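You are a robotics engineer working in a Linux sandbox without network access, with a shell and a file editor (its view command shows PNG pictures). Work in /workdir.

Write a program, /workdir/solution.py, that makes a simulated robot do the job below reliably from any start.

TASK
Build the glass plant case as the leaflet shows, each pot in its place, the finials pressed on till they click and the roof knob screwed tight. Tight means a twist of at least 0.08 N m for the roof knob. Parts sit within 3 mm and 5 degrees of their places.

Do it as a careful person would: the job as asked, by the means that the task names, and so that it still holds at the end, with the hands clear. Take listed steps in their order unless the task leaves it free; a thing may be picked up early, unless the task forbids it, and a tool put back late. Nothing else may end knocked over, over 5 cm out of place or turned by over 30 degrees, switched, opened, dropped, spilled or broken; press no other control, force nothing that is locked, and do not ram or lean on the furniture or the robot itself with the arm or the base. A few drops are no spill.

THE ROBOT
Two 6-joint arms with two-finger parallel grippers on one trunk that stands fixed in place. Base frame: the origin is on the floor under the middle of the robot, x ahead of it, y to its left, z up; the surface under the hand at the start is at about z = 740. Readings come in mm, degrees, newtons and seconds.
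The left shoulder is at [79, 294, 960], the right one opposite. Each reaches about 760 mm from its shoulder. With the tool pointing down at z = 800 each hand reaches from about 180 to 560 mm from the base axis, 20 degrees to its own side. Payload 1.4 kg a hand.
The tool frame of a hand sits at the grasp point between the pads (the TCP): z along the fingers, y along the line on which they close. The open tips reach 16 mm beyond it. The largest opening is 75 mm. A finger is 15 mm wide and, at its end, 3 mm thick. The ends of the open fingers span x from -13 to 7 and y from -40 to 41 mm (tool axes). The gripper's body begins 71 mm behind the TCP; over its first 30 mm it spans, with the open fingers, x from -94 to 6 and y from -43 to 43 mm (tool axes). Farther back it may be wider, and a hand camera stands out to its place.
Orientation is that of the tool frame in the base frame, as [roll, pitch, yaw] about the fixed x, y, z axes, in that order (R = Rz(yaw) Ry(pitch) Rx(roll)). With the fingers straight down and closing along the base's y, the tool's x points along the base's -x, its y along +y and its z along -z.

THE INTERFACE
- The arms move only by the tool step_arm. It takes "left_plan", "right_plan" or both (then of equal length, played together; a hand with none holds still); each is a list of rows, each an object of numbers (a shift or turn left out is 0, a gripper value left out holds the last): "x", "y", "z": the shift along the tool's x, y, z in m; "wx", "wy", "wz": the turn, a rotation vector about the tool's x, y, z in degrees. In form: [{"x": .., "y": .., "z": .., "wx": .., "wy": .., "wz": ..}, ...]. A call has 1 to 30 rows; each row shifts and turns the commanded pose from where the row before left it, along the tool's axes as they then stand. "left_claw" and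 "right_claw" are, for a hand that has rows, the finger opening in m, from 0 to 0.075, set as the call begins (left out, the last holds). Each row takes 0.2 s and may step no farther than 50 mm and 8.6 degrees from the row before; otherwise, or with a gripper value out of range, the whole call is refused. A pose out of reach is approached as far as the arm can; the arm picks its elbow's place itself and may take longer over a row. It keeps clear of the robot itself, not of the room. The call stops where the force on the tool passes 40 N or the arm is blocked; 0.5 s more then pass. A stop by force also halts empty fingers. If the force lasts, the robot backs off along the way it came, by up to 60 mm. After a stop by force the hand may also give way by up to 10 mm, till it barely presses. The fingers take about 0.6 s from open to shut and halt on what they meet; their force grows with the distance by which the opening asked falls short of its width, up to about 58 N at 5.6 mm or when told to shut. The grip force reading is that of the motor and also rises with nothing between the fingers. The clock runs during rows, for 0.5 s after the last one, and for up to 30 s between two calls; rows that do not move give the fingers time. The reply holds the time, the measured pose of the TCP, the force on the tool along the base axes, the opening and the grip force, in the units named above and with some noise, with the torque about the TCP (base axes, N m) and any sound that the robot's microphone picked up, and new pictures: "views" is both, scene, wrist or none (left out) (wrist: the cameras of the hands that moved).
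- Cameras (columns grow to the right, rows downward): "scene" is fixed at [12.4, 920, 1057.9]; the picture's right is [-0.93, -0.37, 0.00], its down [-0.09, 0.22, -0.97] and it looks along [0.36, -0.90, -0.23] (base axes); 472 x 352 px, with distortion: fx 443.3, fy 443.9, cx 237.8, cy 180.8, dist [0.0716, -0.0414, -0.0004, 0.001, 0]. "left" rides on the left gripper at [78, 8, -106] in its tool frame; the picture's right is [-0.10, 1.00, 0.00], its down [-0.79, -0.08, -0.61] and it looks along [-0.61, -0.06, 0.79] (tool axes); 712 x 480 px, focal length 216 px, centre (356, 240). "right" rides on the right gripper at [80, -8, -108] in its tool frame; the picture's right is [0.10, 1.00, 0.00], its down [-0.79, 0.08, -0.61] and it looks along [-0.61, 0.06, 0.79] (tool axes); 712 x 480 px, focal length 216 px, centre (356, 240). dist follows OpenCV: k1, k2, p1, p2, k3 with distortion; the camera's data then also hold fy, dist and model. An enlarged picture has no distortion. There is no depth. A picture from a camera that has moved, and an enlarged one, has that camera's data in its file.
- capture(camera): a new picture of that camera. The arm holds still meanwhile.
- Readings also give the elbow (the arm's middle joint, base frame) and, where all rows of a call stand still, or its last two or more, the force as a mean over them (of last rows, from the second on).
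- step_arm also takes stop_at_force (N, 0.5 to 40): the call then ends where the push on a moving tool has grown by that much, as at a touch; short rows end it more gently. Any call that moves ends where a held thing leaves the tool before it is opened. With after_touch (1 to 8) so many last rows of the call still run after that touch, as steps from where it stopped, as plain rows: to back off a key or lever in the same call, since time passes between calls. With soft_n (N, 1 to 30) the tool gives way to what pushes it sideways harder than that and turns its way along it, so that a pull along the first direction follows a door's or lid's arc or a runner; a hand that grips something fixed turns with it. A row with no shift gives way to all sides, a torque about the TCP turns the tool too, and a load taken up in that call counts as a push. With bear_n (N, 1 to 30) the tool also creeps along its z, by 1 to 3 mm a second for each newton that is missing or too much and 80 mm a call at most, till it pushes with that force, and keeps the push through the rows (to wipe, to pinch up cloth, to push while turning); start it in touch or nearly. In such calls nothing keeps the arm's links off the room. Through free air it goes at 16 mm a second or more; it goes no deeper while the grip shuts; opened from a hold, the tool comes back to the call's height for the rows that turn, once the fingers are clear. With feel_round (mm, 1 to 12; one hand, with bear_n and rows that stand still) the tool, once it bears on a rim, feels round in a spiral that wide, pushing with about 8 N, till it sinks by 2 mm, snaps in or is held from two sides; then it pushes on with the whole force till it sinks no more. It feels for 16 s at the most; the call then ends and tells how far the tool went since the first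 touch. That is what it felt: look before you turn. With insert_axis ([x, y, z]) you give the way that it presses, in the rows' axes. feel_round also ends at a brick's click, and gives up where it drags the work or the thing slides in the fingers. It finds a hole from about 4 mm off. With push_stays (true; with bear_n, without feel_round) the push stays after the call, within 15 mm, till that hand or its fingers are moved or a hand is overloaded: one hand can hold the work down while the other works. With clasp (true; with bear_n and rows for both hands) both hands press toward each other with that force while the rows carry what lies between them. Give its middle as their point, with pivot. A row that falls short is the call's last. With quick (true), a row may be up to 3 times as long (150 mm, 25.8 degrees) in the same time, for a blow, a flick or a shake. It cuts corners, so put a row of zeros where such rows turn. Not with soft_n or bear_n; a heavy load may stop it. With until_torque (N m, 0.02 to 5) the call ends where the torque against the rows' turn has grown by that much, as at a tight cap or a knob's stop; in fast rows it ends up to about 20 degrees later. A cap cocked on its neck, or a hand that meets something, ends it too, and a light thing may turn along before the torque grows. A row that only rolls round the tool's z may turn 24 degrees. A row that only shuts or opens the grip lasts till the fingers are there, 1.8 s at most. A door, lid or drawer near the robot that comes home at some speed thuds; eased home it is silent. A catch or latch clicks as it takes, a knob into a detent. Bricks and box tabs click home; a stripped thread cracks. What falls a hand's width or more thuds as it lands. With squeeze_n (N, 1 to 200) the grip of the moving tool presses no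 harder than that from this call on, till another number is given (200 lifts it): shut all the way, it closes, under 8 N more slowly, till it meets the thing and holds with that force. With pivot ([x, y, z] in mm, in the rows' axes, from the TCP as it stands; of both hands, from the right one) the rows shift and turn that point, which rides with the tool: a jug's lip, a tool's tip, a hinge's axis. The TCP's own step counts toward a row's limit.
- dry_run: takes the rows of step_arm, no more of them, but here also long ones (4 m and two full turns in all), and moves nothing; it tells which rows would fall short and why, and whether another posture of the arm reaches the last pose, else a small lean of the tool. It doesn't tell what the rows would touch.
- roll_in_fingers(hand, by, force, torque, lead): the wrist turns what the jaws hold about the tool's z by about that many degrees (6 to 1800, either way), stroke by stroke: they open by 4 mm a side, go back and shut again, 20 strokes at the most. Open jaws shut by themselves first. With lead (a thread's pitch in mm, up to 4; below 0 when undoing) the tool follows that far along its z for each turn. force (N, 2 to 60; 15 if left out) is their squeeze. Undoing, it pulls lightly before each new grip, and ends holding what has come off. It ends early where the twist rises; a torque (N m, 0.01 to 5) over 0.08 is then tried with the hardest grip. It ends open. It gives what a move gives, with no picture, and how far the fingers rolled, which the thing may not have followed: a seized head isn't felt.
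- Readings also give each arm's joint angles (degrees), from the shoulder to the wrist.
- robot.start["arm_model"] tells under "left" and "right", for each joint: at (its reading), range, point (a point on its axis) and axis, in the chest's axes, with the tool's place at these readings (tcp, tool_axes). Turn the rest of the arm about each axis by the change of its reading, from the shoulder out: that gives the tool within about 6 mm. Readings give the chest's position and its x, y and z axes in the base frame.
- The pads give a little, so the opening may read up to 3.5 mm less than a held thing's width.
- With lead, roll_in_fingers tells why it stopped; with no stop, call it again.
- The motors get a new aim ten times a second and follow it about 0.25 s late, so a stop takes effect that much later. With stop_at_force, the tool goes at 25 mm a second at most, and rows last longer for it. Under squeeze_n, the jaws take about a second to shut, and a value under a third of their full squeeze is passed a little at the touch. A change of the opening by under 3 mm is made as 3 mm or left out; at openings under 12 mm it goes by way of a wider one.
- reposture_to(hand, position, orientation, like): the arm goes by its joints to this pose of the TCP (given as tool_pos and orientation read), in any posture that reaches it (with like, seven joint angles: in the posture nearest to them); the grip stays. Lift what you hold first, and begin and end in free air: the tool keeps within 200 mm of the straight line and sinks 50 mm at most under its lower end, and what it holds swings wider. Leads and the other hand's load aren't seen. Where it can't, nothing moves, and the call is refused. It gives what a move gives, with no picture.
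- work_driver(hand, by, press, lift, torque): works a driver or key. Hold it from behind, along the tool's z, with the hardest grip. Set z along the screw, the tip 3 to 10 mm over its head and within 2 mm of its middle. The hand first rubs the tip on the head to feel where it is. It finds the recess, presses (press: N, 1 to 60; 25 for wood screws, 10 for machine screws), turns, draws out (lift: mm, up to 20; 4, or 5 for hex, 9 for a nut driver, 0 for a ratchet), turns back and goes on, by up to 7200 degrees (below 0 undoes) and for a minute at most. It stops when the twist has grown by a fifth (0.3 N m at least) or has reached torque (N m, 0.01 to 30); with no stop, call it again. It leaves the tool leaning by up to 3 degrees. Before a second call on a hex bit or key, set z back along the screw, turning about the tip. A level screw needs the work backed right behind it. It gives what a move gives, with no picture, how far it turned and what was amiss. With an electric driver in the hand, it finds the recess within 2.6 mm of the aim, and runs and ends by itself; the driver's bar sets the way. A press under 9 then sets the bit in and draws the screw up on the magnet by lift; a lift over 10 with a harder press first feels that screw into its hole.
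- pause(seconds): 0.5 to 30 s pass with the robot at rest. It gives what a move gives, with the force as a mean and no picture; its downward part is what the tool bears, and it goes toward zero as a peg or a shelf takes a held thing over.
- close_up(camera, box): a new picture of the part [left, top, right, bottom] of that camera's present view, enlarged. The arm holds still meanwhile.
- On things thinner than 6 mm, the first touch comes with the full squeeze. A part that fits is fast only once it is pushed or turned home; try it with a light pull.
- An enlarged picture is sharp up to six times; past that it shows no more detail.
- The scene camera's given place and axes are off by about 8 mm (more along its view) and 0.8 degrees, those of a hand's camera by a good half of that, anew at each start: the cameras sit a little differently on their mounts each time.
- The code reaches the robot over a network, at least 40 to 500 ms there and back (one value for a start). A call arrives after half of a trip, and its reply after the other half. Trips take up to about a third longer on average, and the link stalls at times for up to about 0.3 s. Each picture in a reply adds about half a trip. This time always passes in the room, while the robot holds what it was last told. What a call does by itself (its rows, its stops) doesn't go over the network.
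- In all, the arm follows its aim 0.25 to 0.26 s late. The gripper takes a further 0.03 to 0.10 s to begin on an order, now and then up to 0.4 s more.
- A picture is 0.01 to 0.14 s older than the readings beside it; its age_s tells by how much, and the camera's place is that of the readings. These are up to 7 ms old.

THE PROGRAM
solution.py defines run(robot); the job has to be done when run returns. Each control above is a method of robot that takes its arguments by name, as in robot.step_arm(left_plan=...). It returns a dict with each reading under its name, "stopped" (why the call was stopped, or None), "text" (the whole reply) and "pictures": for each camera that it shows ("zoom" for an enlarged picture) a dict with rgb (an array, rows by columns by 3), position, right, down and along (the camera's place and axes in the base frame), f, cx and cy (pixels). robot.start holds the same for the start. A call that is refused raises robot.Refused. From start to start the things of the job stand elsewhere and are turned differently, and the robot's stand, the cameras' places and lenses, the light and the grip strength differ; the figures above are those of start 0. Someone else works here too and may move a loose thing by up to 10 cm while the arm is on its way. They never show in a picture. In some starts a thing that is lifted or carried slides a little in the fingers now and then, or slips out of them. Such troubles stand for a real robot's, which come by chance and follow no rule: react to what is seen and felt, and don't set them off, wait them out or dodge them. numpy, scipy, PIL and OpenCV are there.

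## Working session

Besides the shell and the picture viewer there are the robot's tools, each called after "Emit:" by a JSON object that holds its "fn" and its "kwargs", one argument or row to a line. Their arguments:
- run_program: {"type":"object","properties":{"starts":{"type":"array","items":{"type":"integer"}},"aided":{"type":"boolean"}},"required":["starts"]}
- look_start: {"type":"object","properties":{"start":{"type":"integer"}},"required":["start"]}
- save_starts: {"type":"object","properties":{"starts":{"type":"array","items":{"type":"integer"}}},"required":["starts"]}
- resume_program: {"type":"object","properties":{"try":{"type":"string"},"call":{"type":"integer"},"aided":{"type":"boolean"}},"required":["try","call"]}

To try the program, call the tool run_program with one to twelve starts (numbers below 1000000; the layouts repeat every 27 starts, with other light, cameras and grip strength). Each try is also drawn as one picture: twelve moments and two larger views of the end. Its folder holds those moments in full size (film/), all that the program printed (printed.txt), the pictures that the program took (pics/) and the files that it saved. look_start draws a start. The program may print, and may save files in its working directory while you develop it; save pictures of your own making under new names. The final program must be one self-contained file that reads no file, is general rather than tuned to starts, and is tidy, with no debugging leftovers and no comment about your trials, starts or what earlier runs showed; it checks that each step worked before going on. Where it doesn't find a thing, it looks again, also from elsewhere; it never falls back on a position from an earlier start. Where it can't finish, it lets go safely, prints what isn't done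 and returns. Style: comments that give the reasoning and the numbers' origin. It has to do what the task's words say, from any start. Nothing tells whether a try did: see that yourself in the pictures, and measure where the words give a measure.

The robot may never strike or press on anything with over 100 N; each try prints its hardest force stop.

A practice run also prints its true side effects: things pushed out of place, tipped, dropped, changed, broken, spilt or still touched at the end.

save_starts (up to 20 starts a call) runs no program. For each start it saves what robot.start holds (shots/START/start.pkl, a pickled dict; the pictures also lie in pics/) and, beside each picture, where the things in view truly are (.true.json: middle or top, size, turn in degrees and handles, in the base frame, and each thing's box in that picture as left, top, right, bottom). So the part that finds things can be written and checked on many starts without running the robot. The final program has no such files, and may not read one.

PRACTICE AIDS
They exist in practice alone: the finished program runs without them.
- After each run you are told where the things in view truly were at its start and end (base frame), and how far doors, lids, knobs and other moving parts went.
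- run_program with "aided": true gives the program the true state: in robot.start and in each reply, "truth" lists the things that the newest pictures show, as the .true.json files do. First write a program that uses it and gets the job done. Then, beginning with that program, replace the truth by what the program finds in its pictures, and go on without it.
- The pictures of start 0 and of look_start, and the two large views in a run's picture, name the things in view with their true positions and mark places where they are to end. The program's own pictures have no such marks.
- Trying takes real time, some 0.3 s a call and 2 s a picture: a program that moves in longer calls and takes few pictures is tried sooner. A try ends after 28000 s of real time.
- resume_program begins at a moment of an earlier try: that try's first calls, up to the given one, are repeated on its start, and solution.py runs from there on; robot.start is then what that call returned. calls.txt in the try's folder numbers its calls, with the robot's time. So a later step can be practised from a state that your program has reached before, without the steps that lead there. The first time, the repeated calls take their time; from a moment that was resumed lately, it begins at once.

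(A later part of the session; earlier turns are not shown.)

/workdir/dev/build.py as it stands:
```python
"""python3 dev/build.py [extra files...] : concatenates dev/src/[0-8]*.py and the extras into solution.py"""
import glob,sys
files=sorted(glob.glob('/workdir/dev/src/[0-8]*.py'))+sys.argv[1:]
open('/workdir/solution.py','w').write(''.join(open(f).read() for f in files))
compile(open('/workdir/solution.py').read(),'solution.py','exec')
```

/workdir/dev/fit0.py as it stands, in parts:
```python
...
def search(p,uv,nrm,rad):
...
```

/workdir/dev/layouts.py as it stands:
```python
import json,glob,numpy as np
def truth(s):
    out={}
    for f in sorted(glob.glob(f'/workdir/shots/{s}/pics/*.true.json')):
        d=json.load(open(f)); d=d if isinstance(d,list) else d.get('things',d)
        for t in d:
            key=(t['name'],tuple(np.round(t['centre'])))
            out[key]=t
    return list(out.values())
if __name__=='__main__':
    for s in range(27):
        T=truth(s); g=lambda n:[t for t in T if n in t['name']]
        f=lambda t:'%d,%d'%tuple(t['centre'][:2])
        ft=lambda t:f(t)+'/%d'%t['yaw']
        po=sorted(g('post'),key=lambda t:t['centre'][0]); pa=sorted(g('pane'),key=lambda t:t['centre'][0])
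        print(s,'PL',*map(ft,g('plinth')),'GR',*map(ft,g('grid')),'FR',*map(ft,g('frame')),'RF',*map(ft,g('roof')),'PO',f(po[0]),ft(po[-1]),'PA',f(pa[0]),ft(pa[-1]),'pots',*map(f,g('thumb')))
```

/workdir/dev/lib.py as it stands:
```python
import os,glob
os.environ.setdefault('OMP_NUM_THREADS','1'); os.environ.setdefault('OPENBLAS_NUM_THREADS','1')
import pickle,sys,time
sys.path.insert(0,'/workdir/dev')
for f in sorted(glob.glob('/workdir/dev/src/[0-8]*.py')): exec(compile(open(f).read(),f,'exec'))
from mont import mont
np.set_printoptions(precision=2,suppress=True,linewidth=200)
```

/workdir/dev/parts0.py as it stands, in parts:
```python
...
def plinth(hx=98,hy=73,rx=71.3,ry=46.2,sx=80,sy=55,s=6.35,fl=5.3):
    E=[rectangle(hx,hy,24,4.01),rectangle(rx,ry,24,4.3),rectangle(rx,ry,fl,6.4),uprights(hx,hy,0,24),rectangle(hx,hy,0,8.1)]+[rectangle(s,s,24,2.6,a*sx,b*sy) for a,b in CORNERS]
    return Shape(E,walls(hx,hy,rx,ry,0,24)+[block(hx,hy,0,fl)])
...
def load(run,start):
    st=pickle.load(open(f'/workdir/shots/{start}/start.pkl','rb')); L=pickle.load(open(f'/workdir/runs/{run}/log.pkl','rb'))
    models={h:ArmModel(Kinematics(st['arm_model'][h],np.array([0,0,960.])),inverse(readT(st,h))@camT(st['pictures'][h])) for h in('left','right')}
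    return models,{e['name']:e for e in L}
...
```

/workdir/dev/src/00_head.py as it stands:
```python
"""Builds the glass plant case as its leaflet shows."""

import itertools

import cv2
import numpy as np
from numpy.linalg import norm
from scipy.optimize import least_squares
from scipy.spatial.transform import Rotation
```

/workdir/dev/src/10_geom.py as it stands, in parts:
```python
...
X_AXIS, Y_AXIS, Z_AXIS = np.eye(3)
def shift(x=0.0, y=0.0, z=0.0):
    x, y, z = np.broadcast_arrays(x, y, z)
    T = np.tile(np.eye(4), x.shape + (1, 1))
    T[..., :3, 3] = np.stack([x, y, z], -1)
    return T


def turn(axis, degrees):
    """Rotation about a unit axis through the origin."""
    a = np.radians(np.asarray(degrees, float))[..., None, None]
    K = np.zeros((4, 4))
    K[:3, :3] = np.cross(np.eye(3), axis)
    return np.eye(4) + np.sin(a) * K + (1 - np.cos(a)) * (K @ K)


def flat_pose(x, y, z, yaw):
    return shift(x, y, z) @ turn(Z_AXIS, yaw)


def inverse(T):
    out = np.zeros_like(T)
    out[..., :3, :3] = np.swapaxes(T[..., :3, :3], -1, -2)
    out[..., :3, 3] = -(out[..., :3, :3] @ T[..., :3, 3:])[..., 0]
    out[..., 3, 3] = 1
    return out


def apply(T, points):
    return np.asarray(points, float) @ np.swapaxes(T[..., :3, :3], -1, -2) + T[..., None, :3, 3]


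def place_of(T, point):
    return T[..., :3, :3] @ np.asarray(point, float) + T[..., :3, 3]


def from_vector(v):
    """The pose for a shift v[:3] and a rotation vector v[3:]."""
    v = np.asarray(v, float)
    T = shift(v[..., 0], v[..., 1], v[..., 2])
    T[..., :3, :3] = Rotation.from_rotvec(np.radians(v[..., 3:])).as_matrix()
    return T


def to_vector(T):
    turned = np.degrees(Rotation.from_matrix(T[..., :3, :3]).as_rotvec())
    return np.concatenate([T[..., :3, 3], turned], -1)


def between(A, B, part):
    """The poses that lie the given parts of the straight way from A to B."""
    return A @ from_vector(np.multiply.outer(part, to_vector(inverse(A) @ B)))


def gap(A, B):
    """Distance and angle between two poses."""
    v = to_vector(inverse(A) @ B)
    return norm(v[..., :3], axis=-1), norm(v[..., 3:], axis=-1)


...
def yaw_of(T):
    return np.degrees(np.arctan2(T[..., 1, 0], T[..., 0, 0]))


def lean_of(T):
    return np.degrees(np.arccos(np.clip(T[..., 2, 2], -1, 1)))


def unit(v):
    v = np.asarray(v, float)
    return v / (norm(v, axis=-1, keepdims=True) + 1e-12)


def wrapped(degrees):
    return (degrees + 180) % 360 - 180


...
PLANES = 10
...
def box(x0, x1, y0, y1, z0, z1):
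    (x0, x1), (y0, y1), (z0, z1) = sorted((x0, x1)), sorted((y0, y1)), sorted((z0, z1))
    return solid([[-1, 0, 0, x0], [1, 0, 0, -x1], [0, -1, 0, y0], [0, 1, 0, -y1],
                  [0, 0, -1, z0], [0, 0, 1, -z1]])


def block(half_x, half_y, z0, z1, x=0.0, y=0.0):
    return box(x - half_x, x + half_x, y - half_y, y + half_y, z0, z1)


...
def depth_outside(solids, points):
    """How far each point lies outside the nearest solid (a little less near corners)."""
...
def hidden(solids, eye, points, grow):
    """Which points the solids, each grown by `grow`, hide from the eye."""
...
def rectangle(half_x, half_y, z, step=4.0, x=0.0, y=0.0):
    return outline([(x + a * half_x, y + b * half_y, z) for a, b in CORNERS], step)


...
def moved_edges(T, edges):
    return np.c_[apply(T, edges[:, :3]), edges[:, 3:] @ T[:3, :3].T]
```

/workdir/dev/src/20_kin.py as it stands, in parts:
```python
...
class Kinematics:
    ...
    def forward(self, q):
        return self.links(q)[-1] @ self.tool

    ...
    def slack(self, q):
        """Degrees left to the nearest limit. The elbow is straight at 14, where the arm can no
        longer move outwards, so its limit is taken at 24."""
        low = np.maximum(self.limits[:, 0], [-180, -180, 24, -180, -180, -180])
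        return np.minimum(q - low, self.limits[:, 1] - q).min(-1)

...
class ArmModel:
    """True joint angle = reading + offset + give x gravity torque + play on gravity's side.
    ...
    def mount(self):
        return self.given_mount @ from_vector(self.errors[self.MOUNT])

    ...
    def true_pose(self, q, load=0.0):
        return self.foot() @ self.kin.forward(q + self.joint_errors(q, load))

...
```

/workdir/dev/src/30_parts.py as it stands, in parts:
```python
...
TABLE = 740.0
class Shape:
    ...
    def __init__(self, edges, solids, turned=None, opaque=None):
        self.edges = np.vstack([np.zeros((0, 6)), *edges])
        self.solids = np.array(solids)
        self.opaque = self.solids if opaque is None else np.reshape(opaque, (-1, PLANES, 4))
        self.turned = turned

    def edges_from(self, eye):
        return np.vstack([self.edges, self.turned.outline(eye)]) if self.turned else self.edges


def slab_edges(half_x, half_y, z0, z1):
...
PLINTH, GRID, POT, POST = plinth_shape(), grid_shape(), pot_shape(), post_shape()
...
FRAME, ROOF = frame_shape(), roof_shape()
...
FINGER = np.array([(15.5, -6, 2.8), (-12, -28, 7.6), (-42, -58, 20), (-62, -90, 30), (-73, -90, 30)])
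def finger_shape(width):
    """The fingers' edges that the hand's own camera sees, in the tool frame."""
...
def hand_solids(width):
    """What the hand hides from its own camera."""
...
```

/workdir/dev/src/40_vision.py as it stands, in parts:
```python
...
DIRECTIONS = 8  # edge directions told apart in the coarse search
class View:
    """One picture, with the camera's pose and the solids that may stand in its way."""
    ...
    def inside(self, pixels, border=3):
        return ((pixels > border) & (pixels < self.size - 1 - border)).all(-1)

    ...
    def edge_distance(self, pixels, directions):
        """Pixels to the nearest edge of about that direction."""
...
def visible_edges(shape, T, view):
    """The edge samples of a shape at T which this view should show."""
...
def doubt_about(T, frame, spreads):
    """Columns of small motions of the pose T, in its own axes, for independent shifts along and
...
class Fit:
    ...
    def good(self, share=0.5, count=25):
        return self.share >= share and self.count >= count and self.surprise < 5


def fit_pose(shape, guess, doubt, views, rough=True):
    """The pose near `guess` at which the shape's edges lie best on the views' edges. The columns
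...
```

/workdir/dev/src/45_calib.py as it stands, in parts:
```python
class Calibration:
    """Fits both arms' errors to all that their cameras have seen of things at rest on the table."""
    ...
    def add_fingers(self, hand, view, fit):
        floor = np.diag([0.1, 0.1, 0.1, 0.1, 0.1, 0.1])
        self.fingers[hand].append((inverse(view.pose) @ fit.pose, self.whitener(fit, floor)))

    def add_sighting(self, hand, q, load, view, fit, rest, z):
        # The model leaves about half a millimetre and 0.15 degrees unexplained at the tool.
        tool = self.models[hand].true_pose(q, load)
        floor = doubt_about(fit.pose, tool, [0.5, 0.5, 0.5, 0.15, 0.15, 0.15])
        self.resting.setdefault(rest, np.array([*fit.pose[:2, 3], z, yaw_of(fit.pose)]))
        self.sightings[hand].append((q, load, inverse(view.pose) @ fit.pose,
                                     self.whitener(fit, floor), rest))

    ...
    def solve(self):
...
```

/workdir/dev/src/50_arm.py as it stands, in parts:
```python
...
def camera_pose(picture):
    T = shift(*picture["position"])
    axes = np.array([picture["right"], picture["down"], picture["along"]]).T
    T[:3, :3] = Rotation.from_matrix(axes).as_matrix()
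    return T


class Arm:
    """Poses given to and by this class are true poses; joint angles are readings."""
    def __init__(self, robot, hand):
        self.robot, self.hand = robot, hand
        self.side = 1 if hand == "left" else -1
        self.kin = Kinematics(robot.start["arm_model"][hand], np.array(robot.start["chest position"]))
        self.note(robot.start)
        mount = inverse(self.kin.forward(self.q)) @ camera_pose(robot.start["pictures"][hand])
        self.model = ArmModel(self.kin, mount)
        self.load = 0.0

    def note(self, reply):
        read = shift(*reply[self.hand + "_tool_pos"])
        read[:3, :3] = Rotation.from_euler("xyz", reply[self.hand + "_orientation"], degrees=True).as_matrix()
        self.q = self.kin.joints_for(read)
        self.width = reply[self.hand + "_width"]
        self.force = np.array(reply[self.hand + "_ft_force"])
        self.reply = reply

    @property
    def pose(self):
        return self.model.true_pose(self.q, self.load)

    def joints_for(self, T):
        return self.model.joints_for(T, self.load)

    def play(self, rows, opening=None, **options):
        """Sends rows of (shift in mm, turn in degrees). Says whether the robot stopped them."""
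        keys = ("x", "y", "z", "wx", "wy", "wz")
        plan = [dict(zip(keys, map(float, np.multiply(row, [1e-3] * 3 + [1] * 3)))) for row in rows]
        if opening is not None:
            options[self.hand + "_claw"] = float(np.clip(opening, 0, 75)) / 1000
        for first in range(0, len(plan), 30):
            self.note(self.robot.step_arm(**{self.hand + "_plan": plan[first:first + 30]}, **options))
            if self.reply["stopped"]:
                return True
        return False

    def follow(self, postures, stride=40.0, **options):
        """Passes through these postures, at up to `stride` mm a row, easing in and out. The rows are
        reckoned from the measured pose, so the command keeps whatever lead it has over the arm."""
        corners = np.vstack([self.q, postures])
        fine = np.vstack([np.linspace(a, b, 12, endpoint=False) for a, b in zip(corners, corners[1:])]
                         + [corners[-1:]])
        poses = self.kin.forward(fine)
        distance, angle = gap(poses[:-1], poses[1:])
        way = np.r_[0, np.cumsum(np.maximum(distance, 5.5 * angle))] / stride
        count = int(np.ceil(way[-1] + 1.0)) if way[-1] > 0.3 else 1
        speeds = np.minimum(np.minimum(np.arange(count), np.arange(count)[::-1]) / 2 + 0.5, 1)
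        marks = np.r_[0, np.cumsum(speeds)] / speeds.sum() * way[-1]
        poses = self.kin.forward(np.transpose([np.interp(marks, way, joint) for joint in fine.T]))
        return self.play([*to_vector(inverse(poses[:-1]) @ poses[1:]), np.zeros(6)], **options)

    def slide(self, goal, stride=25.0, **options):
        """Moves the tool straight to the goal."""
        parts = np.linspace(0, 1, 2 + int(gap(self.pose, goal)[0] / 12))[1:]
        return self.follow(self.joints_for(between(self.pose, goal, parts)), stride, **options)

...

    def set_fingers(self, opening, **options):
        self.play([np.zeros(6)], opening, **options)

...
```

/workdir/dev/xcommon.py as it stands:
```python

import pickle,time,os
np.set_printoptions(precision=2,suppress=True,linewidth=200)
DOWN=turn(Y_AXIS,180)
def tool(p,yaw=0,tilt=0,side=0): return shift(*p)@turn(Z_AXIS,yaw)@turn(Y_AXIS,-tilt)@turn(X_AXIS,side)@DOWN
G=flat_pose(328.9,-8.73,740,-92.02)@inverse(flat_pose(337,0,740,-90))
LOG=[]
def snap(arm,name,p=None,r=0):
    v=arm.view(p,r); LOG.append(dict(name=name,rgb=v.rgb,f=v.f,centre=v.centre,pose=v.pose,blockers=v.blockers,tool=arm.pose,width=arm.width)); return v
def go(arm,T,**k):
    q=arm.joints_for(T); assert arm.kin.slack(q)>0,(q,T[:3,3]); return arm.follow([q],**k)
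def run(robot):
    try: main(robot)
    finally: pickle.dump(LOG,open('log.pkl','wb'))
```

```bash
cd /workdir/dev; cat >> src/30_parts.py <<'E'


def hand_spheres(width, camera):
    """Rows (x, y, z, radius) that fill the fingers, the gripper's body, the wrist and the camera."""
    rows, z = [], 14.0
    while z > -70:
        back, thick = (np.interp(-z, -FINGER[:, 0], FINGER[:, k]) for k in (1, 2))
        r = thick / 2
        for x in np.linspace(6.3 - r, back + r, int((6.3 - back) / max(1.5 * r, 3)) + 1):
            rows += [(x, s * (width / 2 + r), z, r) for s in (1, -1)]
        z -= max(1.4 * r, 3)
    rows += [(x, y, -86, 16) for x in np.linspace(-80, -8, 5) for y in np.linspace(-40, 40, 5)]
    rows += [(-44, 0, z, 36) for z in (-120, -150, -180)] + [(-85, 0, -135, 25)]
    rows += [(*(camera + (12, 0, -12)), 24)] + [(x, camera[1], -125, 10) for x in (0, 18, 36, 54)]
    return np.array(rows)
E
cat > src/42_search.py <<'E'


CELL = 4.0
TABLE_X, TABLE_Y = np.arange(40, 920, CELL), np.arange(-720, 780, CELL)  # all that an arm can reach


def edge_map(views, z, slack):
    """For each direction and each cell of the table, how near an edge at height z the views show."""
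    cells = np.stack(np.meshgrid(TABLE_X, TABLE_Y, [z], indexing="ij"), -1).reshape(-1, 3)
    total = np.full((DIRECTIONS, len(cells)), 0.02, np.float32)  # an unseen cell counts a little
    weight = np.full(len(cells), 0.1, np.float32)
    for view in views:
        points = apply(inverse(view.pose), cells)
        pixels = view.pixels(points)
        seen = np.flatnonzero(view.inside(pixels) & (points[:, 2] > 20))
        seen = seen[~hidden(view.blockers, view.pose[:3, 3], cells[seen], 0)]
        points, pixels = points[seen], pixels[seen]
        allowed = np.maximum(slack * view.f / norm(points, axis=1), 1.8)
        for k in range(DIRECTIONS):
            along = turn(Z_AXIS, 180 * k / DIRECTIONS)[:3, 0] @ view.pose[:3, :3]
            across = along[:2] * points[:, 2:] - points[:, :2] * along[2]
            total[k, seen] += np.maximum(1 - (view.edge_distance(pixels, across) / allowed) ** 2, 0)
        weight[seen] += 1
    return (total / weight).reshape(DIRECTIONS, len(TABLE_X), len(TABLE_Y))


def likely_places(edges, views, slack, count, yaws):
    """The best few distinct poses on the table for a set of level edges."""
    maps = {z: edge_map(views, TABLE + z, slack) for z in set(edges[:, 2].round())}
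    pad = int(norm(edges[:, :2], axis=1).max() / CELL) + 1
    maps = {z: np.pad(m, ((0, 0), (pad, pad), (pad, pad))) for z, m in maps.items()}
    peaks = []
    for yaw in yaws:
        score = np.zeros((len(TABLE_X), len(TABLE_Y)), np.float32)
        for x, y, z, dx, dy, _ in moved_edges(turn(Z_AXIS, yaw), edges):
            i, j = pad + round(x / CELL), pad + round(y / CELL)
            k = round(np.arctan2(dy, dx) / np.pi * DIRECTIONS) % DIRECTIONS
            score += maps[round(z)][k, i:i + len(TABLE_X), j:j + len(TABLE_Y)]
        score[score < cv2.dilate(score, np.ones((7, 7)))] = 0
        for index in np.argpartition(-score, count, axis=None)[:count]:
            i, j = np.unravel_index(index, score.shape)
            peaks.append((score[i, j], TABLE_X[i], TABLE_Y[j], yaw))
    chosen = []
    for _, x, y, yaw in sorted(peaks, reverse=True):
        if all(np.hypot(x - a, y - b) > 12 or abs(wrapped(2 * (yaw - c))) > 20 for a, b, c in chosen):
            chosen.append((x, y, yaw))
        if len(chosen) == count:
            break
    return [flat_pose(x, y, TABLE, yaw) for x, y, yaw in chosen]
E
cat > t_first.py <<'E'
from meas import *
from layouts import truth
class R:
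    pass
top=PLINTH.edges[(PLINTH.edges[:,2]==24)&(abs(PLINTH.edges[:,5])<.1)]
top=np.vstack([rectangle(98,73,24,14),rectangle(71.2,46.1,24,14)])
ims=[]
for s in range(27):
    r=R(); r.start=pickle.load(open(f'/workdir/shots/{s}/start.pkl','rb')); P=[t for t in truth(s) if 'plinth' in t['name']][0]
    for h in('left','right'):
        a=Arm(r,h); v=View(r.start['pictures'][h],a.pose@a.model.mount(),hand_solids(a.width)@inverse(a.pose))
        T=flat_pose(*P['centre'][:2],740,P['yaw']); vis=len(visible_edges(PLINTH,T,v))
        if vis<250 or norm(T[:2,3]-v.pose[:2,3])>370: continue
        t=time.time(); c=likely_places(top,[v],9,8,range(0,180,5)); t1=time.time()-t
        fs=[fit_pose(PLINTH,g,np.hstack([doubt_about(g,a.pose,[6,6,6,2.5,2.5,2.5]),np.diag([4,4,0,0,0,3])]),[v]) for g in c]
        k=np.argsort([-f.share for f in fs]); f=fs[k[0]]
        d=norm(f.pose[:2,3]-T[:2,3])
        print(s,h,vis,'rank',k[0],'d %.0f'%d,'lean %.1f'%lean_of(f.pose),[(round(fs[i].share,2),fs[i].count,round(fs[i].surprise,1),int(norm(fs[i].pose[:2,3]-T[:2,3]))) for i in k[:3]],'%.2f %.2f'%(t1,time.time()-t))
E
python3 t_first.py | sed 's/np.float64//g'
```

```text
0 left 363 rank 1 d 13 lean 3.9 [(0.89, 334, (3.8), 12), (0.62, 234, (3.9), 14), (0.49, 158, (2.1), 318)] 0.27 0.62
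2 right 310 rank 5 d 10 lean 1.1 [(0.82, 242, (0.9), 10), (0.73, 326, (7.3), 208), (0.6, 156, (0.4), 516)] 0.18 0.54
3 left 455 rank 1 d 12 lean 1.8 [(0.94, 428, (4.5), 12), (0.94, 427, (1.4), 12), (0.94, 427, (2.9), 12)] 0.17 0.52
3 right 460 rank 0 d 23 lean 5.3 [(0.97, 418, (3.5), 23), (0.97, 418, (3.8), 23), (0.65, 280, (4.3), 29)] 0.16 0.50
4 left 329 rank 0 d 27 lean 1.2 [(0.75, 227, (1.1), 27), (0.73, 221, (3.0), 27), (0.64, 296, (7.3), 248)] 0.24 0.58
5 left 353 rank 0 d 6 lean 1.2 [(0.82, 296, (2.4), 6), (0.81, 293, (3.1), 6), (0.62, 286, (5.8), 247)] 0.18 0.51
8 left 360 rank 0 d 12 lean 0.2 [(0.9, 327, (0.8), 12), (0.52, 186, (2.8), 245), (0.49, 182, (1.8), 226)] 0.17 0.51
10 right 392 rank 2 d 14 lean 1.9 [(0.86, 356, (3.4), 13), (0.86, 353, (1.7), 13), (0.85, 352, (4.7), 13)] 0.16 0.49
11 right 460 rank 6 d 13 lean 3.0 [(0.9, 412, (2.3), 13), (0.89, 410, (2.0), 13), (0.51, 219, (2.8), 382)] 0.23 0.55
12 left 330 rank 0 d 14 lean 1.7 [(0.82, 271, (1.0), 14), (0.58, 203, (3.6), 222), (0.56, 179, (0.9), 192)] 0.16 0.54
14 right 341 rank 1 d 7 lean 2.3 [(0.81, 270, (3.3), 7), (0.68, 289, (4.6), 257), (0.68, 287, (3.0), 257)] 0.19 0.56
15 right 433 rank 7 d 8 lean 2.0 [(0.86, 372, (3.4), 7), (0.85, 371, (2.5), 7), (0.85, 371, (1.3), 7)] 0.18 0.54
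16 right 460 rank 2 d 15 lean 2.5 [(0.88, 405, (2.4), 14), (0.88, 403, (1.9), 14), (0.88, 403, (2.7), 14)] 0.25 0.60
17 left 434 rank 0 d 2 lean 0.3 [(0.92, 398, (0.6), 2), (0.92, 397, (3.1), 2), (0.92, 396, (3.4), 2)] 0.20 0.57
18 left 449 rank 0 d 13 lean 3.0 [(0.95, 414, (2.5), 13), (0.95, 414, (2.9), 13), (0.73, 336, (4.7), 248)] 0.18 0.53
18 right 313 rank 6 d 6 lean 1.8 [(0.81, 235, (1.9), 6), (0.58, 144, (1.8), 386), (0.52, 237, (2.4), 199)] 0.17 0.55
19 left 443 rank 2 d 12 lean 1.3 [(0.97, 433, (2.9), 12), (0.96, 432, (2.8), 12), (0.96, 430, (1.1), 12)] 0.25 0.56
19 right 416 rank 1 d 7 lean 2.6 [(0.83, 339, (5.1), 7), (0.83, 339, (3.6), 7), (0.83, 337, (2.3), 7)] 0.17 0.48
20 left 391 rank 0 d 18 lean 2.6 [(0.9, 357, (2.0), 17), (0.9, 357, (4.2), 17), (0.9, 357, (3.0), 17)] 0.16 0.47
20 right 460 rank 0 d 7 lean 2.5 [(0.96, 436, (1.7), 6), (0.96, 436, (2.5), 6), (0.96, 435, (3.4), 6)] 0.15 0.46
23 left 344 rank 1 d 3 lean 0.7 [(0.66, 229, (1.0), 2), (0.41, 187, (1.6), 257), (0.4, 161, (1.7), 273)] 0.18 0.50
23 right 374 rank 0 d 24 lean 0.8 [(0.78, 280, (1.5), 23), (0.77, 276, (4.2), 23), (0.42, 187, (2.0), 218)] 0.24 0.56
24 left 409 rank 0 d 15 lean 2.6 [(0.95, 399, (2.1), 15), (0.95, 398, (2.9), 15), (0.69, 287, (3.8), 17)] 0.15 0.47
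25 left 437 rank 0 d 5 lean 2.8 [(0.71, 311, (1.8), 5), (0.52, 142, (1.3), 330), (0.47, 137, (3.6), 293)] 0.14 0.45
```

```bash
cd /workdir/dev; cat > src/60_bench.py <<'E'


# ---------------------------------------------------------------------------------------------
# What stands on the table, and how the arms get about without touching it
# ---------------------------------------------------------------------------------------------

class Trouble(Exception):
    """A step did not work out."""


class Thing:
    """A part or a holder. Its pose is kept relative to `base`: a holder, the plinth or an arm."""

    def __init__(self, name, shape, pose, base=None):
        self.name, self.shape = name, shape
        self.put(pose, base)

    def put(self, pose, base=None):
        self.base = base
        self.local = inverse(base.pose) @ pose if base else pose

    @property
    def pose(self):
        return self.base.pose @ self.local if self.base else self.local

    @property
    def middle(self):
        return place_of(self.pose, self.shape.middle)


def pointing(point, heading=0.0, tilt=0.0, side=0.0, back=0.0):
    """The tool, `back` mm short of a point: upright with its camera behind it as seen along the
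    heading, then with its tips swung ahead by `tilt` and to the left by `side`."""
    return (shift(*point) @ turn(Z_AXIS, heading) @ turn(Y_AXIS, np.negative(tilt)) @ turn(X_AXIS, side)
            @ turn(Y_AXIS, 180) @ shift(z=np.negative(back)))


def combinations(*choices):
    return np.array(list(itertools.product(*choices)), float).T


class Bench:
    # The table, and the platform that carries the arms.
    FIXED = [box(0, 2000, -2000, 2000, 0, TABLE), box(-300, 176, -420, 420, 780, 850),
             block(55, 55, 850, 1010, 68, 300), block(55, 55, 850, 1010, 68, -300)]

    def __init__(self, robot):
        self.arms = [Arm(robot, "left"), Arm(robot, "right")]
        self.things = []
        self.unseen = []  # room that is kept out of until it has been looked at

    def carried(self, arm):
        return next((thing for thing in self.things if thing.base is arm), None)

    def solids(self, without=()):
        things = [thing for thing in self.things if thing not in without]
        return np.concatenate([np.array(self.FIXED + self.unseen)]
                              + [thing.shape.solids @ inverse(thing.pose) for thing in things])

    def blockers(self, without=()):
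        """The solids that may hide one thing behind another."""
        things = [thing for thing in self.things if thing not in without]
        return np.concatenate([np.zeros((0, PLANES, 4))]
                              + [thing.shape.opaque @ inverse(thing.pose) for thing in things])

    def clearance(self, arm, q, width, solids, load=None):
        """For each posture, the least room between these solids and the hand, the forearm and a
        load (points in the tool frame), or between the hand and its own upper arm."""
        q = np.reshape(q, (-1, 6))
        spheres = hand_spheres(round(width), tuple(arm.model.given_mount[:3, 3]))
        if load is not None:
            spheres = np.vstack([spheres, np.c_[load, np.zeros(len(load))]])
        centres = apply(arm.model.true_pose(q), spheres[:, :3])
        links = arm.kin.links(q)
        shoulder, elbow, fourth = (place_of(links[j], arm.kin.points[j])[:, None] for j in (1, 2, 3))
        forearm = fourth + np.linspace(0, 0.7, 4)[:, None] * (elbow - fourth)
        along = np.clip(((centres - shoulder) * unit(elbow - shoulder)).sum(-1, keepdims=True), 0, 264)
        own = norm(centres - shoulder - along * unit(elbow - shoulder), axis=-1) - 42
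        room = np.minimum(depth_outside(solids, centres), own) - spheres[:, 3]
        return np.minimum(room.min(1), depth_outside(solids, forearm).min(1) - 42)

    def route(self, arm, goal):
        """Postures that lead to the goal with room to spare, or None."""
        held = self.carried(arm)
        solids = self.solids([held])
        load = apply(held.local, held.shape.hull) if held else None
        ends = self.clearance(arm, [arm.q, goal], arm.width, solids, load)

        def lifted(q, degrees):
            # Leaning the shoulder back raises the wrist at any reach; the hand keeps its pitch.
            return np.clip(q + degrees * np.array([0, -1, 0, 1, 0, 0]), *(arm.kin.limits + [3, -3]).T)

        ways = [[lifted(arm.q, a), lifted(goal, b)] for a, b in itertools.product(range(0, 45, 6), repeat=2)]
        rng = np.random.default_rng(0)
        for first, last in ways[:]:
            # Turning the hand while it is drawn in gets it round things that it can't pass over.
            part, drawn = rng.uniform(0, 1, 6), rng.uniform(0, 25) * np.array([0, -1, 1, 0, 0, 0])
            ways.append([first, lifted(first + part * (last - first) + drawn, 0), last])
        ways = [np.array([arm.q, *way, goal]) for way in ways]
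        weights = np.array([7, 7, 6, 4, 4, 2.5])  # about how many mm the hand moves per degree
        best, best_spare = None, -np.inf
        for way in sorted(ways, key=lambda way: norm(np.diff(way, axis=0) * weights, axis=1).sum()):
            marks = np.r_[0, np.cumsum(norm(np.diff(way, axis=0) * weights, axis=1))]
            at = np.linspace(0, marks[-1], 2 + int(marks[-1] / 20))
            q = np.transpose([np.interp(at, marks, joint) for joint in way.T])
            # A moving arm cuts corners by a centimetre, so the room must grow away from the ends.
            wanted = np.minimum(np.minimum(ends[0] + 0.06 * at, ends[1] + 0.06 * at[::-1]), 16) - 1
            spare = (self.clearance(arm, q, arm.width, solids, load) - wanted).min()
            if spare >= 0:
                return way[1:]
            if spare > best_spare:
                best, best_spare = way[1:], spare
        return best if best_spare > -6 else None

    def park(self, arm):
        """Out to its own side, where the other arm never comes."""
        self.go(arm, arm.joints_for(pointing((225, 510 * arm.side, 1010), 50 * arm.side)))
        arm.parked = True

    def go(self, arm, q):
        way = self.route(arm, q)
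        if way is None:
            raise Trouble("no free way for the %s arm" % arm.hand)
        arm.parked = False
        if arm.follow(way, 32 if self.carried(arm) else 45):
            raise Trouble("the %s arm was stopped: %s" % (arm.hand, arm.reply["stopped"]))
        arm.aim = arm.kin.forward(arm.q)

    def travel(self, arm, T):
        for other in self.arms:
            if other is not arm and not other.parked:
                self.park(other)
        self.go(arm, arm.joints_for(T))

    def viewpoints(self, arm, point, distance):
        """Tool poses that the arm can take with a point about this far off in the clear part of
        its camera's view, with a cost for each."""
        heading = np.degrees(np.arctan2(*(point[:2] - arm.kin.base)[::-1]))
        turned, tilt, side, back = combinations(range(-90, 91, 30), range(-15, 61, 15), (-25, 0, 25),
                                                np.array([1, 1.35, 1.8]) * (distance - 120))
        # The point is put 20 degrees off the fingers' line, where they hide least.
        tools = (pointing(point, heading, tilt, side) @ turn(Z_AXIS, -turned)
                 @ shift(0.36 * (back + 108) - 80, 0, -back))
        q = arm.joints_for(tools)
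        keep = np.flatnonzero(arm.kin.slack(q) > 4)
        keep = keep[self.clearance(arm, q[keep], arm.width, self.solids([self.carried(arm)])) > 20]
        eyes = place_of(tools[keep], arm.model.given_mount[:3, 3]) - point
        slant = np.degrees(np.arccos(unit(eyes)[:, 2]))
        return tools[keep], norm(eyes, axis=1) / distance + (slant / 60) ** 2
E
python3 - <<'E'
s=open('src/30_parts.py').read()
s=s.replace('''        self.turned = turned
''','''        self.turned = turned
        points = np.vstack([self.edges[:, :3], turned.rims[:, :3]]) if turned else self.edges[:, :3]
        self.middle = (points.min(0) + points.max(0)) / 2
        self.radius = norm(points - self.middle, axis=1).max()
        self.hull = points[np.unique((points / 8).round(), axis=0, return_index=True)[1]]
''').replace('''def hand_spheres(width, camera):''','''@functools.cache
def hand_spheres(width, camera):''').replace("[(*(camera + (12, 0, -12)), 24)]","[(camera[0] + 10, camera[1], camera[2] - 12, 24)]")
open('src/30_parts.py','w').write(s)
s=open('src/00_head.py').read().replace("import itertools","import functools\nimport itertools"); open('src/00_head.py','w').write(s)
s=open('src/50_arm.py').read()
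s=s.replace('''        self.load = 0.0
''','''        self.aim = self.kin.forward(self.q)  # the commanded pose, in the readings' terms
        self.load = 0.0
        self.parked = False
''')
s=s.replace('''            if self.reply["stopped"]:
                return True
        return False
''','''            if self.reply["stopped"]:
                self.aim = self.kin.forward(self.q)
                return True
        self.aim = functools.reduce(np.matmul, from_vector(rows), self.aim)
        return False
''')
s=s.replace('''easing in and out. The rows are
        reckoned from the measured pose, so the command keeps whatever lead it has over the arm."""
        corners = np.vstack([self.q, postures])''','''easing in and out."""
        corners = np.vstack([self.kin.joints_for(self.aim), postures])''')
a=s.index("    def slide("); b=s.index("    def set_fingers")
s=s[:a]+'''    @property
    def aimed(self):
        """Where the tool would be if nothing held it back."""
        return self.model.true_pose(self.kin.joints_for(self.aim), self.load)

    def slide(self, goal, stride=25.0, **options):
        """Moves the command straight to the goal."""
        parts = np.linspace(0, 1, 2 + int(gap(self.aimed, goal)[0] / 12))[1:]
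        return self.follow(self.joints_for(between(self.aimed, goal, parts)), stride, **options)

    def settle(self, goal, point=(0, 0, 0), within=0.6):
        """Brings a point of the tool frame to where it is at the goal. The joints stick and then
        slip by about a millimetre, so each correction takes only part of the miss."""
        for _ in range(5):
            miss = place_of(goal, point) - place_of(self.pose, point)
            if norm(miss * [1, 1, 0.6]) < within:
                break
            self.slide(shift(*(0.7 * miss)) @ self.aimed)

'''+s[b:]
open('src/50_arm.py','w').write(s)
E
cat > src/65_survey.py <<'E'


# ---------------------------------------------------------------------------------------------
# Finding the things
# ---------------------------------------------------------------------------------------------

def rings(*sizes):
    """Level rectangles (half x, half y, z) as sparse edges for the coarse search."""
    return np.vstack([rectangle(*size, step=14) for size in sizes])


PLINTH_TOP = rings((98, 73, 24), (71.2, 46.1, 24))


def levelled(T, z=TABLE):
    return flat_pose(T[0, 3], T[1, 3], z, yaw_of(T))


class Survey(Bench):
    def __init__(self, robot):
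        super().__init__(robot)
        self.calibration = Calibration({arm.hand: arm.model for arm in self.arms})
        self.plinth = None

    def sight_fingers(self, arm):
        """The fingers are a known shape at a known place in the tool frame: they tell how the
        camera truly sits."""
        for opening in (25, 75):
            arm.set_fingers(opening)
            picture = arm.robot.close_up(camera=arm.hand, box=[236, 160, 476, 322])["pictures"]["zoom"]
            view = View(picture, arm.model.mount())
            doubt = doubt_about(np.eye(4), view.pose, ArmModel.SPREAD[ArmModel.MOUNT])
            fit = fit_pose(finger_shape(arm.width), np.eye(4), doubt, [view])
            if fit.good():
                self.calibration.add_fingers(arm.hand, view, fit)
        self.calibration.solve()

    def first_sight(self, arm):
        """Finds the plinth while the arm's readings may still be 6 degrees off."""
        for y, tilt in ((40, 12), (130, 25), (-60, 12), (220, 15), (-30, 30)):
            self.travel(arm, pointing((310, y + 30 * arm.side, 990), -25 * arm.side, tilt))
            view = arm.view()
            guesses = likely_places(PLINTH_TOP, [view], 9, 20, range(0, 180, 5))
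            fits = [fit_pose(PLINTH, T, self.doubt(arm, T, 4, 6), [view]) for T in guesses]
            for fit in sorted(fits, key=lambda fit: -fit.share):
                if not fit.good(0.6, 200):
                    continue
                # The top frame has nearly the same outline, only lower.
                T = levelled(fit.pose)
                if fit.share > fit_pose(FRAME, T, self.doubt(arm, T, 8, 6), [view]).share:
                    return view, fit
        raise Trouble("the plinth was not found")

    @staticmethod
    def doubt(arm, T, slid, unsure=1.0):
        """How a thing on the table may be off: slid by so many mm, and seen through an arm whose
        pose is good to about `unsure` mm and 0.4 times as many degrees."""
        upright = shift(*T[:3, 3])
        return np.hstack([doubt_about(T, upright, [slid, slid, 0, 0, 0, 0.7 * slid]),
                          doubt_about(T, arm.pose, unsure * np.array([1, 1, 1, 0.4, 0.4, 0.4]))])

    def calibrate(self, arm):
        """Looks at the plinth from postures as unlike as may be, and fits the arm's errors."""
        self.sight_fingers(arm)
        view, fit = self.first_sight(arm)
        if self.plinth is None:
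            self.plinth = Thing("plinth", PLINTH, levelled(fit.pose))
            self.things.append(self.plinth)
        elif abs(wrapped(yaw_of(fit.pose) - yaw_of(self.plinth.pose))) > 90:
            fit.pose = fit.pose @ turn(Z_AXIS, 180)
            flip = np.diag([-1, -1, 1, -1, -1, 1])
            fit.information = flip @ fit.information @ flip
        used = []
        for unsure in (3, 2, 1.5, 1, 1, 0):
            if fit.good(0.55, 100):
                self.calibration.add_sighting(arm.hand, arm.q, 0, view, fit, "plinth", TABLE)
                self.calibration.solve()
                self.plinth.put(flat_pose(*self.calibration.resting["plinth"]))
            used.append(arm.q)
            if not unsure:
                break
            tools, cost = self.viewpoints(arm, self.plinth.middle, 290)
            unlike = norm((arm.joints_for(tools)[:, None] - used) * [1, 1, 1, 1, 1.5, 0.6], axis=2).min(1)
            self.travel(arm, tools[np.argmax(unlike / 40 - cost)])
            view = arm.view(self.plinth.middle, 125)
            fit = fit_pose(PLINTH, self.plinth.pose, self.doubt(arm, self.plinth.pose, 1, unsure), [view])
E
cat > x3.py <<'E'
def main(robot):
    t=time.time()
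    b=Survey(robot); b.unseen=[box(0,2000,-2000,2000,0,900),box(600,2000,-2000,2000,0,1100)]
    add=b.calibration.add_sighting
    def add2(hand,q,load,view,fit,rest,z):
        print(hand,np.round(q),round(fit.share,2),fit.count,to_vector(inverse(b.plinth.pose)@fit.pose),round(time.time()-t)); add(hand,q,load,view,fit,rest,z)
    b.calibration.add_sighting=add2
    poses={1:[(300,90,1000,-25,0),(370,90,1000,-25,30),(300,330,1000,0,0),(400,330,1010,0,30),(290,480,1000,20,10),(380,470,1010,0,30)],-1:[(300,-100,1000,25,0),(370,-120,1000,15,30),(300,-330,1000,0,0),(400,-290,1010,0,30),(290,-480,1000,-10,10),(380,-470,1010,0,30)]}
    for arm in b.arms:
        b.calibrate(arm); print(arm.model.errors[:6],arm.model.errors[-6:],len(b.calibration.fingers[arm.hand]))
        arm.set_fingers(0)
        for i,p in enumerate(poses[arm.side]):
            b.travel(arm,pointing(p[:3],p[3],p[4]))
            pic=robot.close_up(camera=arm.hand,box=[166,4,546,260])['pictures']['zoom']
            arm.q=arm.kin.joints_for(camera_pose(pic)@inverse(arm.model.given_mount))
            LOG.append(dict(name=f'{arm.hand[0]}{i}',rgb=pic['rgb'],f=pic['f'],centre=np.array([pic['cx'],pic['cy']])-.5,q=arm.q,hand=arm.hand,width=arm.width))
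        arm.set_fingers(75)
    for e in LOG:
        m=b.arms[e['hand']=='right'].model; e['tool']=m.true_pose(e['q']); e['pose']=e['tool']@m.mount(); e['blockers']=hand_solids(e['width'])@inverse(e['tool'])
    pickle.dump(dict(errors=[a.model.errors for a in b.arms],plinth=b.plinth.pose,start={k:v for k,v in robot.start.items()}),open('cal.pkl','wb'))
    print(b.plinth.pose[:2,3],yaw_of(b.plinth.pose),time.time()-t)
E
cd ..; python3 dev/build.py dev/xcommon.py dev/x3.py
```

```text
(no output)
```

Emit:
{"fn": "run_program", "kwargs": {
  "starts": [3,12]
}}

```text
start 3: the program crashed; ended at 14 s after 9 calls; force stops 0; side effects: none; picture: runs/011_start3/film.png
truly, at the start (base frame, mm): case plinth middle [337.0, 0.0, 752.0], turned -90.0 degrees; pot grid middle [256.0, 202.0, 758.0], turned 117.0 degrees; orange thumb pot middle [266.0, 353.0, 773.0], turned -4.0 degrees; blue thumb pot middle [333.0, 416.0, 773.0], turned -17.0 degrees; yellow thumb pot middle [218.0, 415.0, 773.0], turned -28.0 degrees; white thumb pot middle [439.0, 394.0, 773.0], turned 33.0 degrees; corner post middle [454.0, -349.0, 819.0], turned -102.0 degrees; corner post middle [499.0, -358.0, 819.0], turned -102.0 degrees; corner post middle [544.0, -368.0, 819.0], turned -102.0 degrees; corner post middle [589.0, -377.0, 819.0], turned -102.0 degrees; short pane middle [401.0, 241.0, 799.0], turned -96.0 degrees; short pane middle [437.0, 237.0, 799.0], turned -96.0 degrees; long pane middle [473.0, 234.0, 799.0], turned -96.0 degrees; long pane middle [509.0, 230.0, 799.0], turned -96.0 degrees; top frame middle [266.0, -230.0, 745.0], turned -94.0 degrees; glazed roof middle [432.0, -225.0, 775.0], turned -90.0 degrees
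truly, at the end (base frame, mm): case plinth middle [337.0, 0.0, 752.0], turned -90.0 degrees; pot grid middle [256.0, 202.0, 758.0], turned 117.0 degrees; orange thumb pot middle [266.0, 353.0, 773.0], turned -4.0 degrees; blue thumb pot middle [333.0, 416.0, 773.0], turned -17.0 degrees; yellow thumb pot middle [218.0, 415.0, 773.0], turned -28.0 degrees; white thumb pot middle [439.0, 394.0, 773.0], turned 33.0 degrees; corner post middle [454.0, -349.0, 819.0], turned -102.0 degrees; corner post middle [499.0, -358.0, 819.0], turned -102.0 degrees; corner post middle [544.0, -368.0, 819.0], turned -102.0 degrees; corner post middle [589.0, -377.0, 819.0], turned -102.0 degrees; short pane middle [401.0, 241.0, 799.0], turned -96.0 degrees; short pane middle [437.0, 237.0, 799.0], turned -96.0 degrees; long pane middle [473.0, 234.0, 799.0], turned -96.0 degrees; long pane middle [509.0, 230.0, 799.0], turned -96.0 degrees; top frame middle [266.0, -230.0, 745.0], turned -94.0 degrees; glazed roof middle [432.0, -225.0, 775.0], turned -90.0 degrees
left [42. 14. 86. 69. 93. 17.] 0.98 448 [ 0.    0.   -0.78  1.33  0.92 -0.01] 11
left [-15. -11. 134.  63.  39.  16.] 0.98 437 [-3.19 -1.43  0.42 -0.82 -0.21  1.25] 15
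Traceback (most recent call last):
  File "solution.py", line 1178, in run
    try: main(robot)
         ~~~~^^^^^^^
  File "solution.py", line 1189, in main
    b.calibrate(arm); print(arm.model.errors[:6],arm.model.errors[-6:],len(b.calibration.fingers[arm.hand]))
    ~~~~~~~~~~~^^^^^
  File "solution.py", line 1163, in calibrate
    self.travel(arm, tools[np.argmax(unlike / 40 - cost)])
    ~~~~~~~~~~~^^^^^^^^^^^^^^^^^^^^^^^^^^^^^^^^^^^^^^^^^^^
  File "solution.py", line 1063, in travel
    self.go(arm, arm.joints_for(T))
    ~~~~~~~^^^^^^^^^^^^^^^^^^^^^^^^
  File "solution.py", line 1053, in go
    raise Trouble("no free way for the %s arm" % arm.hand)
<run_path>.Trouble: no free way for the left arm

start 12: the program ran to its end; ended at 110 s after 62 calls; force stops 0; side effects: none; picture: runs/011_start12/film.png
truly, at the start (base frame, mm): case plinth middle [518.0, 95.0, 752.0], turned -36.0 degrees; pot grid middle [531.0, 540.0, 758.0], turned 105.0 degrees; orange thumb pot middle [349.0, 275.0, 773.0], turned -55.0 degrees; blue thumb pot middle [426.0, 321.0, 773.0], turned -62.0 degrees; yellow thumb pot middle [421.0, 390.0, 773.0], turned 174.0 degrees; white thumb pot middle [372.0, 498.0, 773.0], turned 0.0 degrees; corner post middle [451.0, -349.0, 819.0], turned -69.0 degrees; corner post middle [494.0, -332.0, 819.0], turned -69.0 degrees; corner post middle [537.0, -316.0, 819.0], turned -69.0 degrees; corner post middle [580.0, -299.0, 819.0], turned -69.0 degrees; short pane middle [577.0, 349.0, 799.0], turned -107.0 degrees; short pane middle [612.0, 339.0, 799.0], turned -107.0 degrees; long pane middle [646.0, 328.0, 799.0], turned -107.0 degrees; long pane middle [681.0, 318.0, 799.0], turned -107.0 degrees;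 top frame middle [542.0, -143.0, 745.0], turned 93.0 degrees; glazed roof middle [755.0, -252.0, 775.0], turned -38.0 degrees
truly, at the end (base frame, mm): case plinth middle [518.0, 95.0, 752.0], turned -36.0 degrees; pot grid middle [531.0, 540.0, 758.0], turned 105.0 degrees; orange thumb pot middle [349.0, 275.0, 773.0], turned -55.0 degrees; blue thumb pot middle [426.0, 321.0, 773.0], turned -62.0 degrees; yellow thumb pot middle [421.0, 390.0, 773.0], turned 174.0 degrees; white thumb pot middle [372.0, 498.0, 773.0], turned 0.0 degrees; corner post middle [451.0, -349.0, 819.0], turned -69.0 degrees; corner post middle [494.0, -332.0, 819.0], turned -69.0 degrees; corner post middle [537.0, -316.0, 819.0], turned -69.0 degrees; corner post middle [580.0, -299.0, 819.0], turned -69.0 degrees; short pane middle [577.0, 349.0, 799.0], turned -107.0 degrees; short pane middle [612.0, 339.0, 799.0], turned -107.0 degrees; long pane middle [646.0, 328.0, 799.0], turned -107.0 degrees; long pane middle [681.0, 318.0, 799.0], turned -107.0 degrees; top frame middle [542.0, -143.0, 745.0], turned 93.0 degrees; glazed roof middle [755.0, -252.0, 775.0], turned -38.0 degrees
left [42. 14. 86. 69. 93. 17.] 0.81 319 [-0.   -0.    8.57 -1.36  0.91  0.01] 9
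left [ 16. -37. 147.  24.  86. -97.] 0.75 345 [-4.75 -1.13 -4.    1.47 -0.15 -0.14] 13
left [-17.  -3. 128.  39.  45.  46.] 0.83 369 [-2.65 -0.66  6.39  0.07  1.19  0.74] 18
left [ 2. 38. 63. 74. 63. 67.] 0.97 422 [-0.83  0.46 -2.36  0.01  0.07  0.13] 21
left [ 47.  39.  63.  74. 120. -63.] 0.98 405 [-0.57 -0.27 -0.72  0.12 -0.14 -0.24] 26
left [ 33. -35. 147.  23.  98.  97.] 0.9 410 [-0.27  0.24 -0.94 -0.06 -0.16  0.08] 31
[-0.   -0.33  0.25  0.21 -1.99 -1.64] [-1.3   0.31 -5.54  0.28 -0.27 -0.27] 2
right [50. 28. 65. 75. 95. 25.] 0.9 369 [-10.42 -11.97   7.38   0.02   2.7    2.97] 59
right [ 36.  -8. 131.  12.  89. -96.] 0.96 419 [-3.57 -1.17 -4.83  0.65 -0.26 -0.88] 65
right [ 11.  14. 111.  28.  49.  58.] 0.97 416 [ 6.3  -0.43  0.14  0.06 -0.18  0.01] 71
right [ 72.  13. 111.  29. 136. -62.] 0.99 440 [-0.69 -0.81 -0.39  0.01  0.15 -0.06] 78
right [ 12.  37.  64.  66.  57. -93.] 0.93 424 [ 0.31 -1.22 -0.62 -0.06  0.01  0.18] 82
right [ 46.  -7. 129.  12.  96.  92.] 0.95 419 [ 2.78 -0.33 -0.75  0.12  0.03 -0.06] 87
[-0.33  0.67  0.03 -0.92 -3.63  2.16] [ 0.58 -4.26 -6.5  -0.23 -0.14  0.13] 2
[518.91 102.53] 144.84314062553852 104.59414196014404
```

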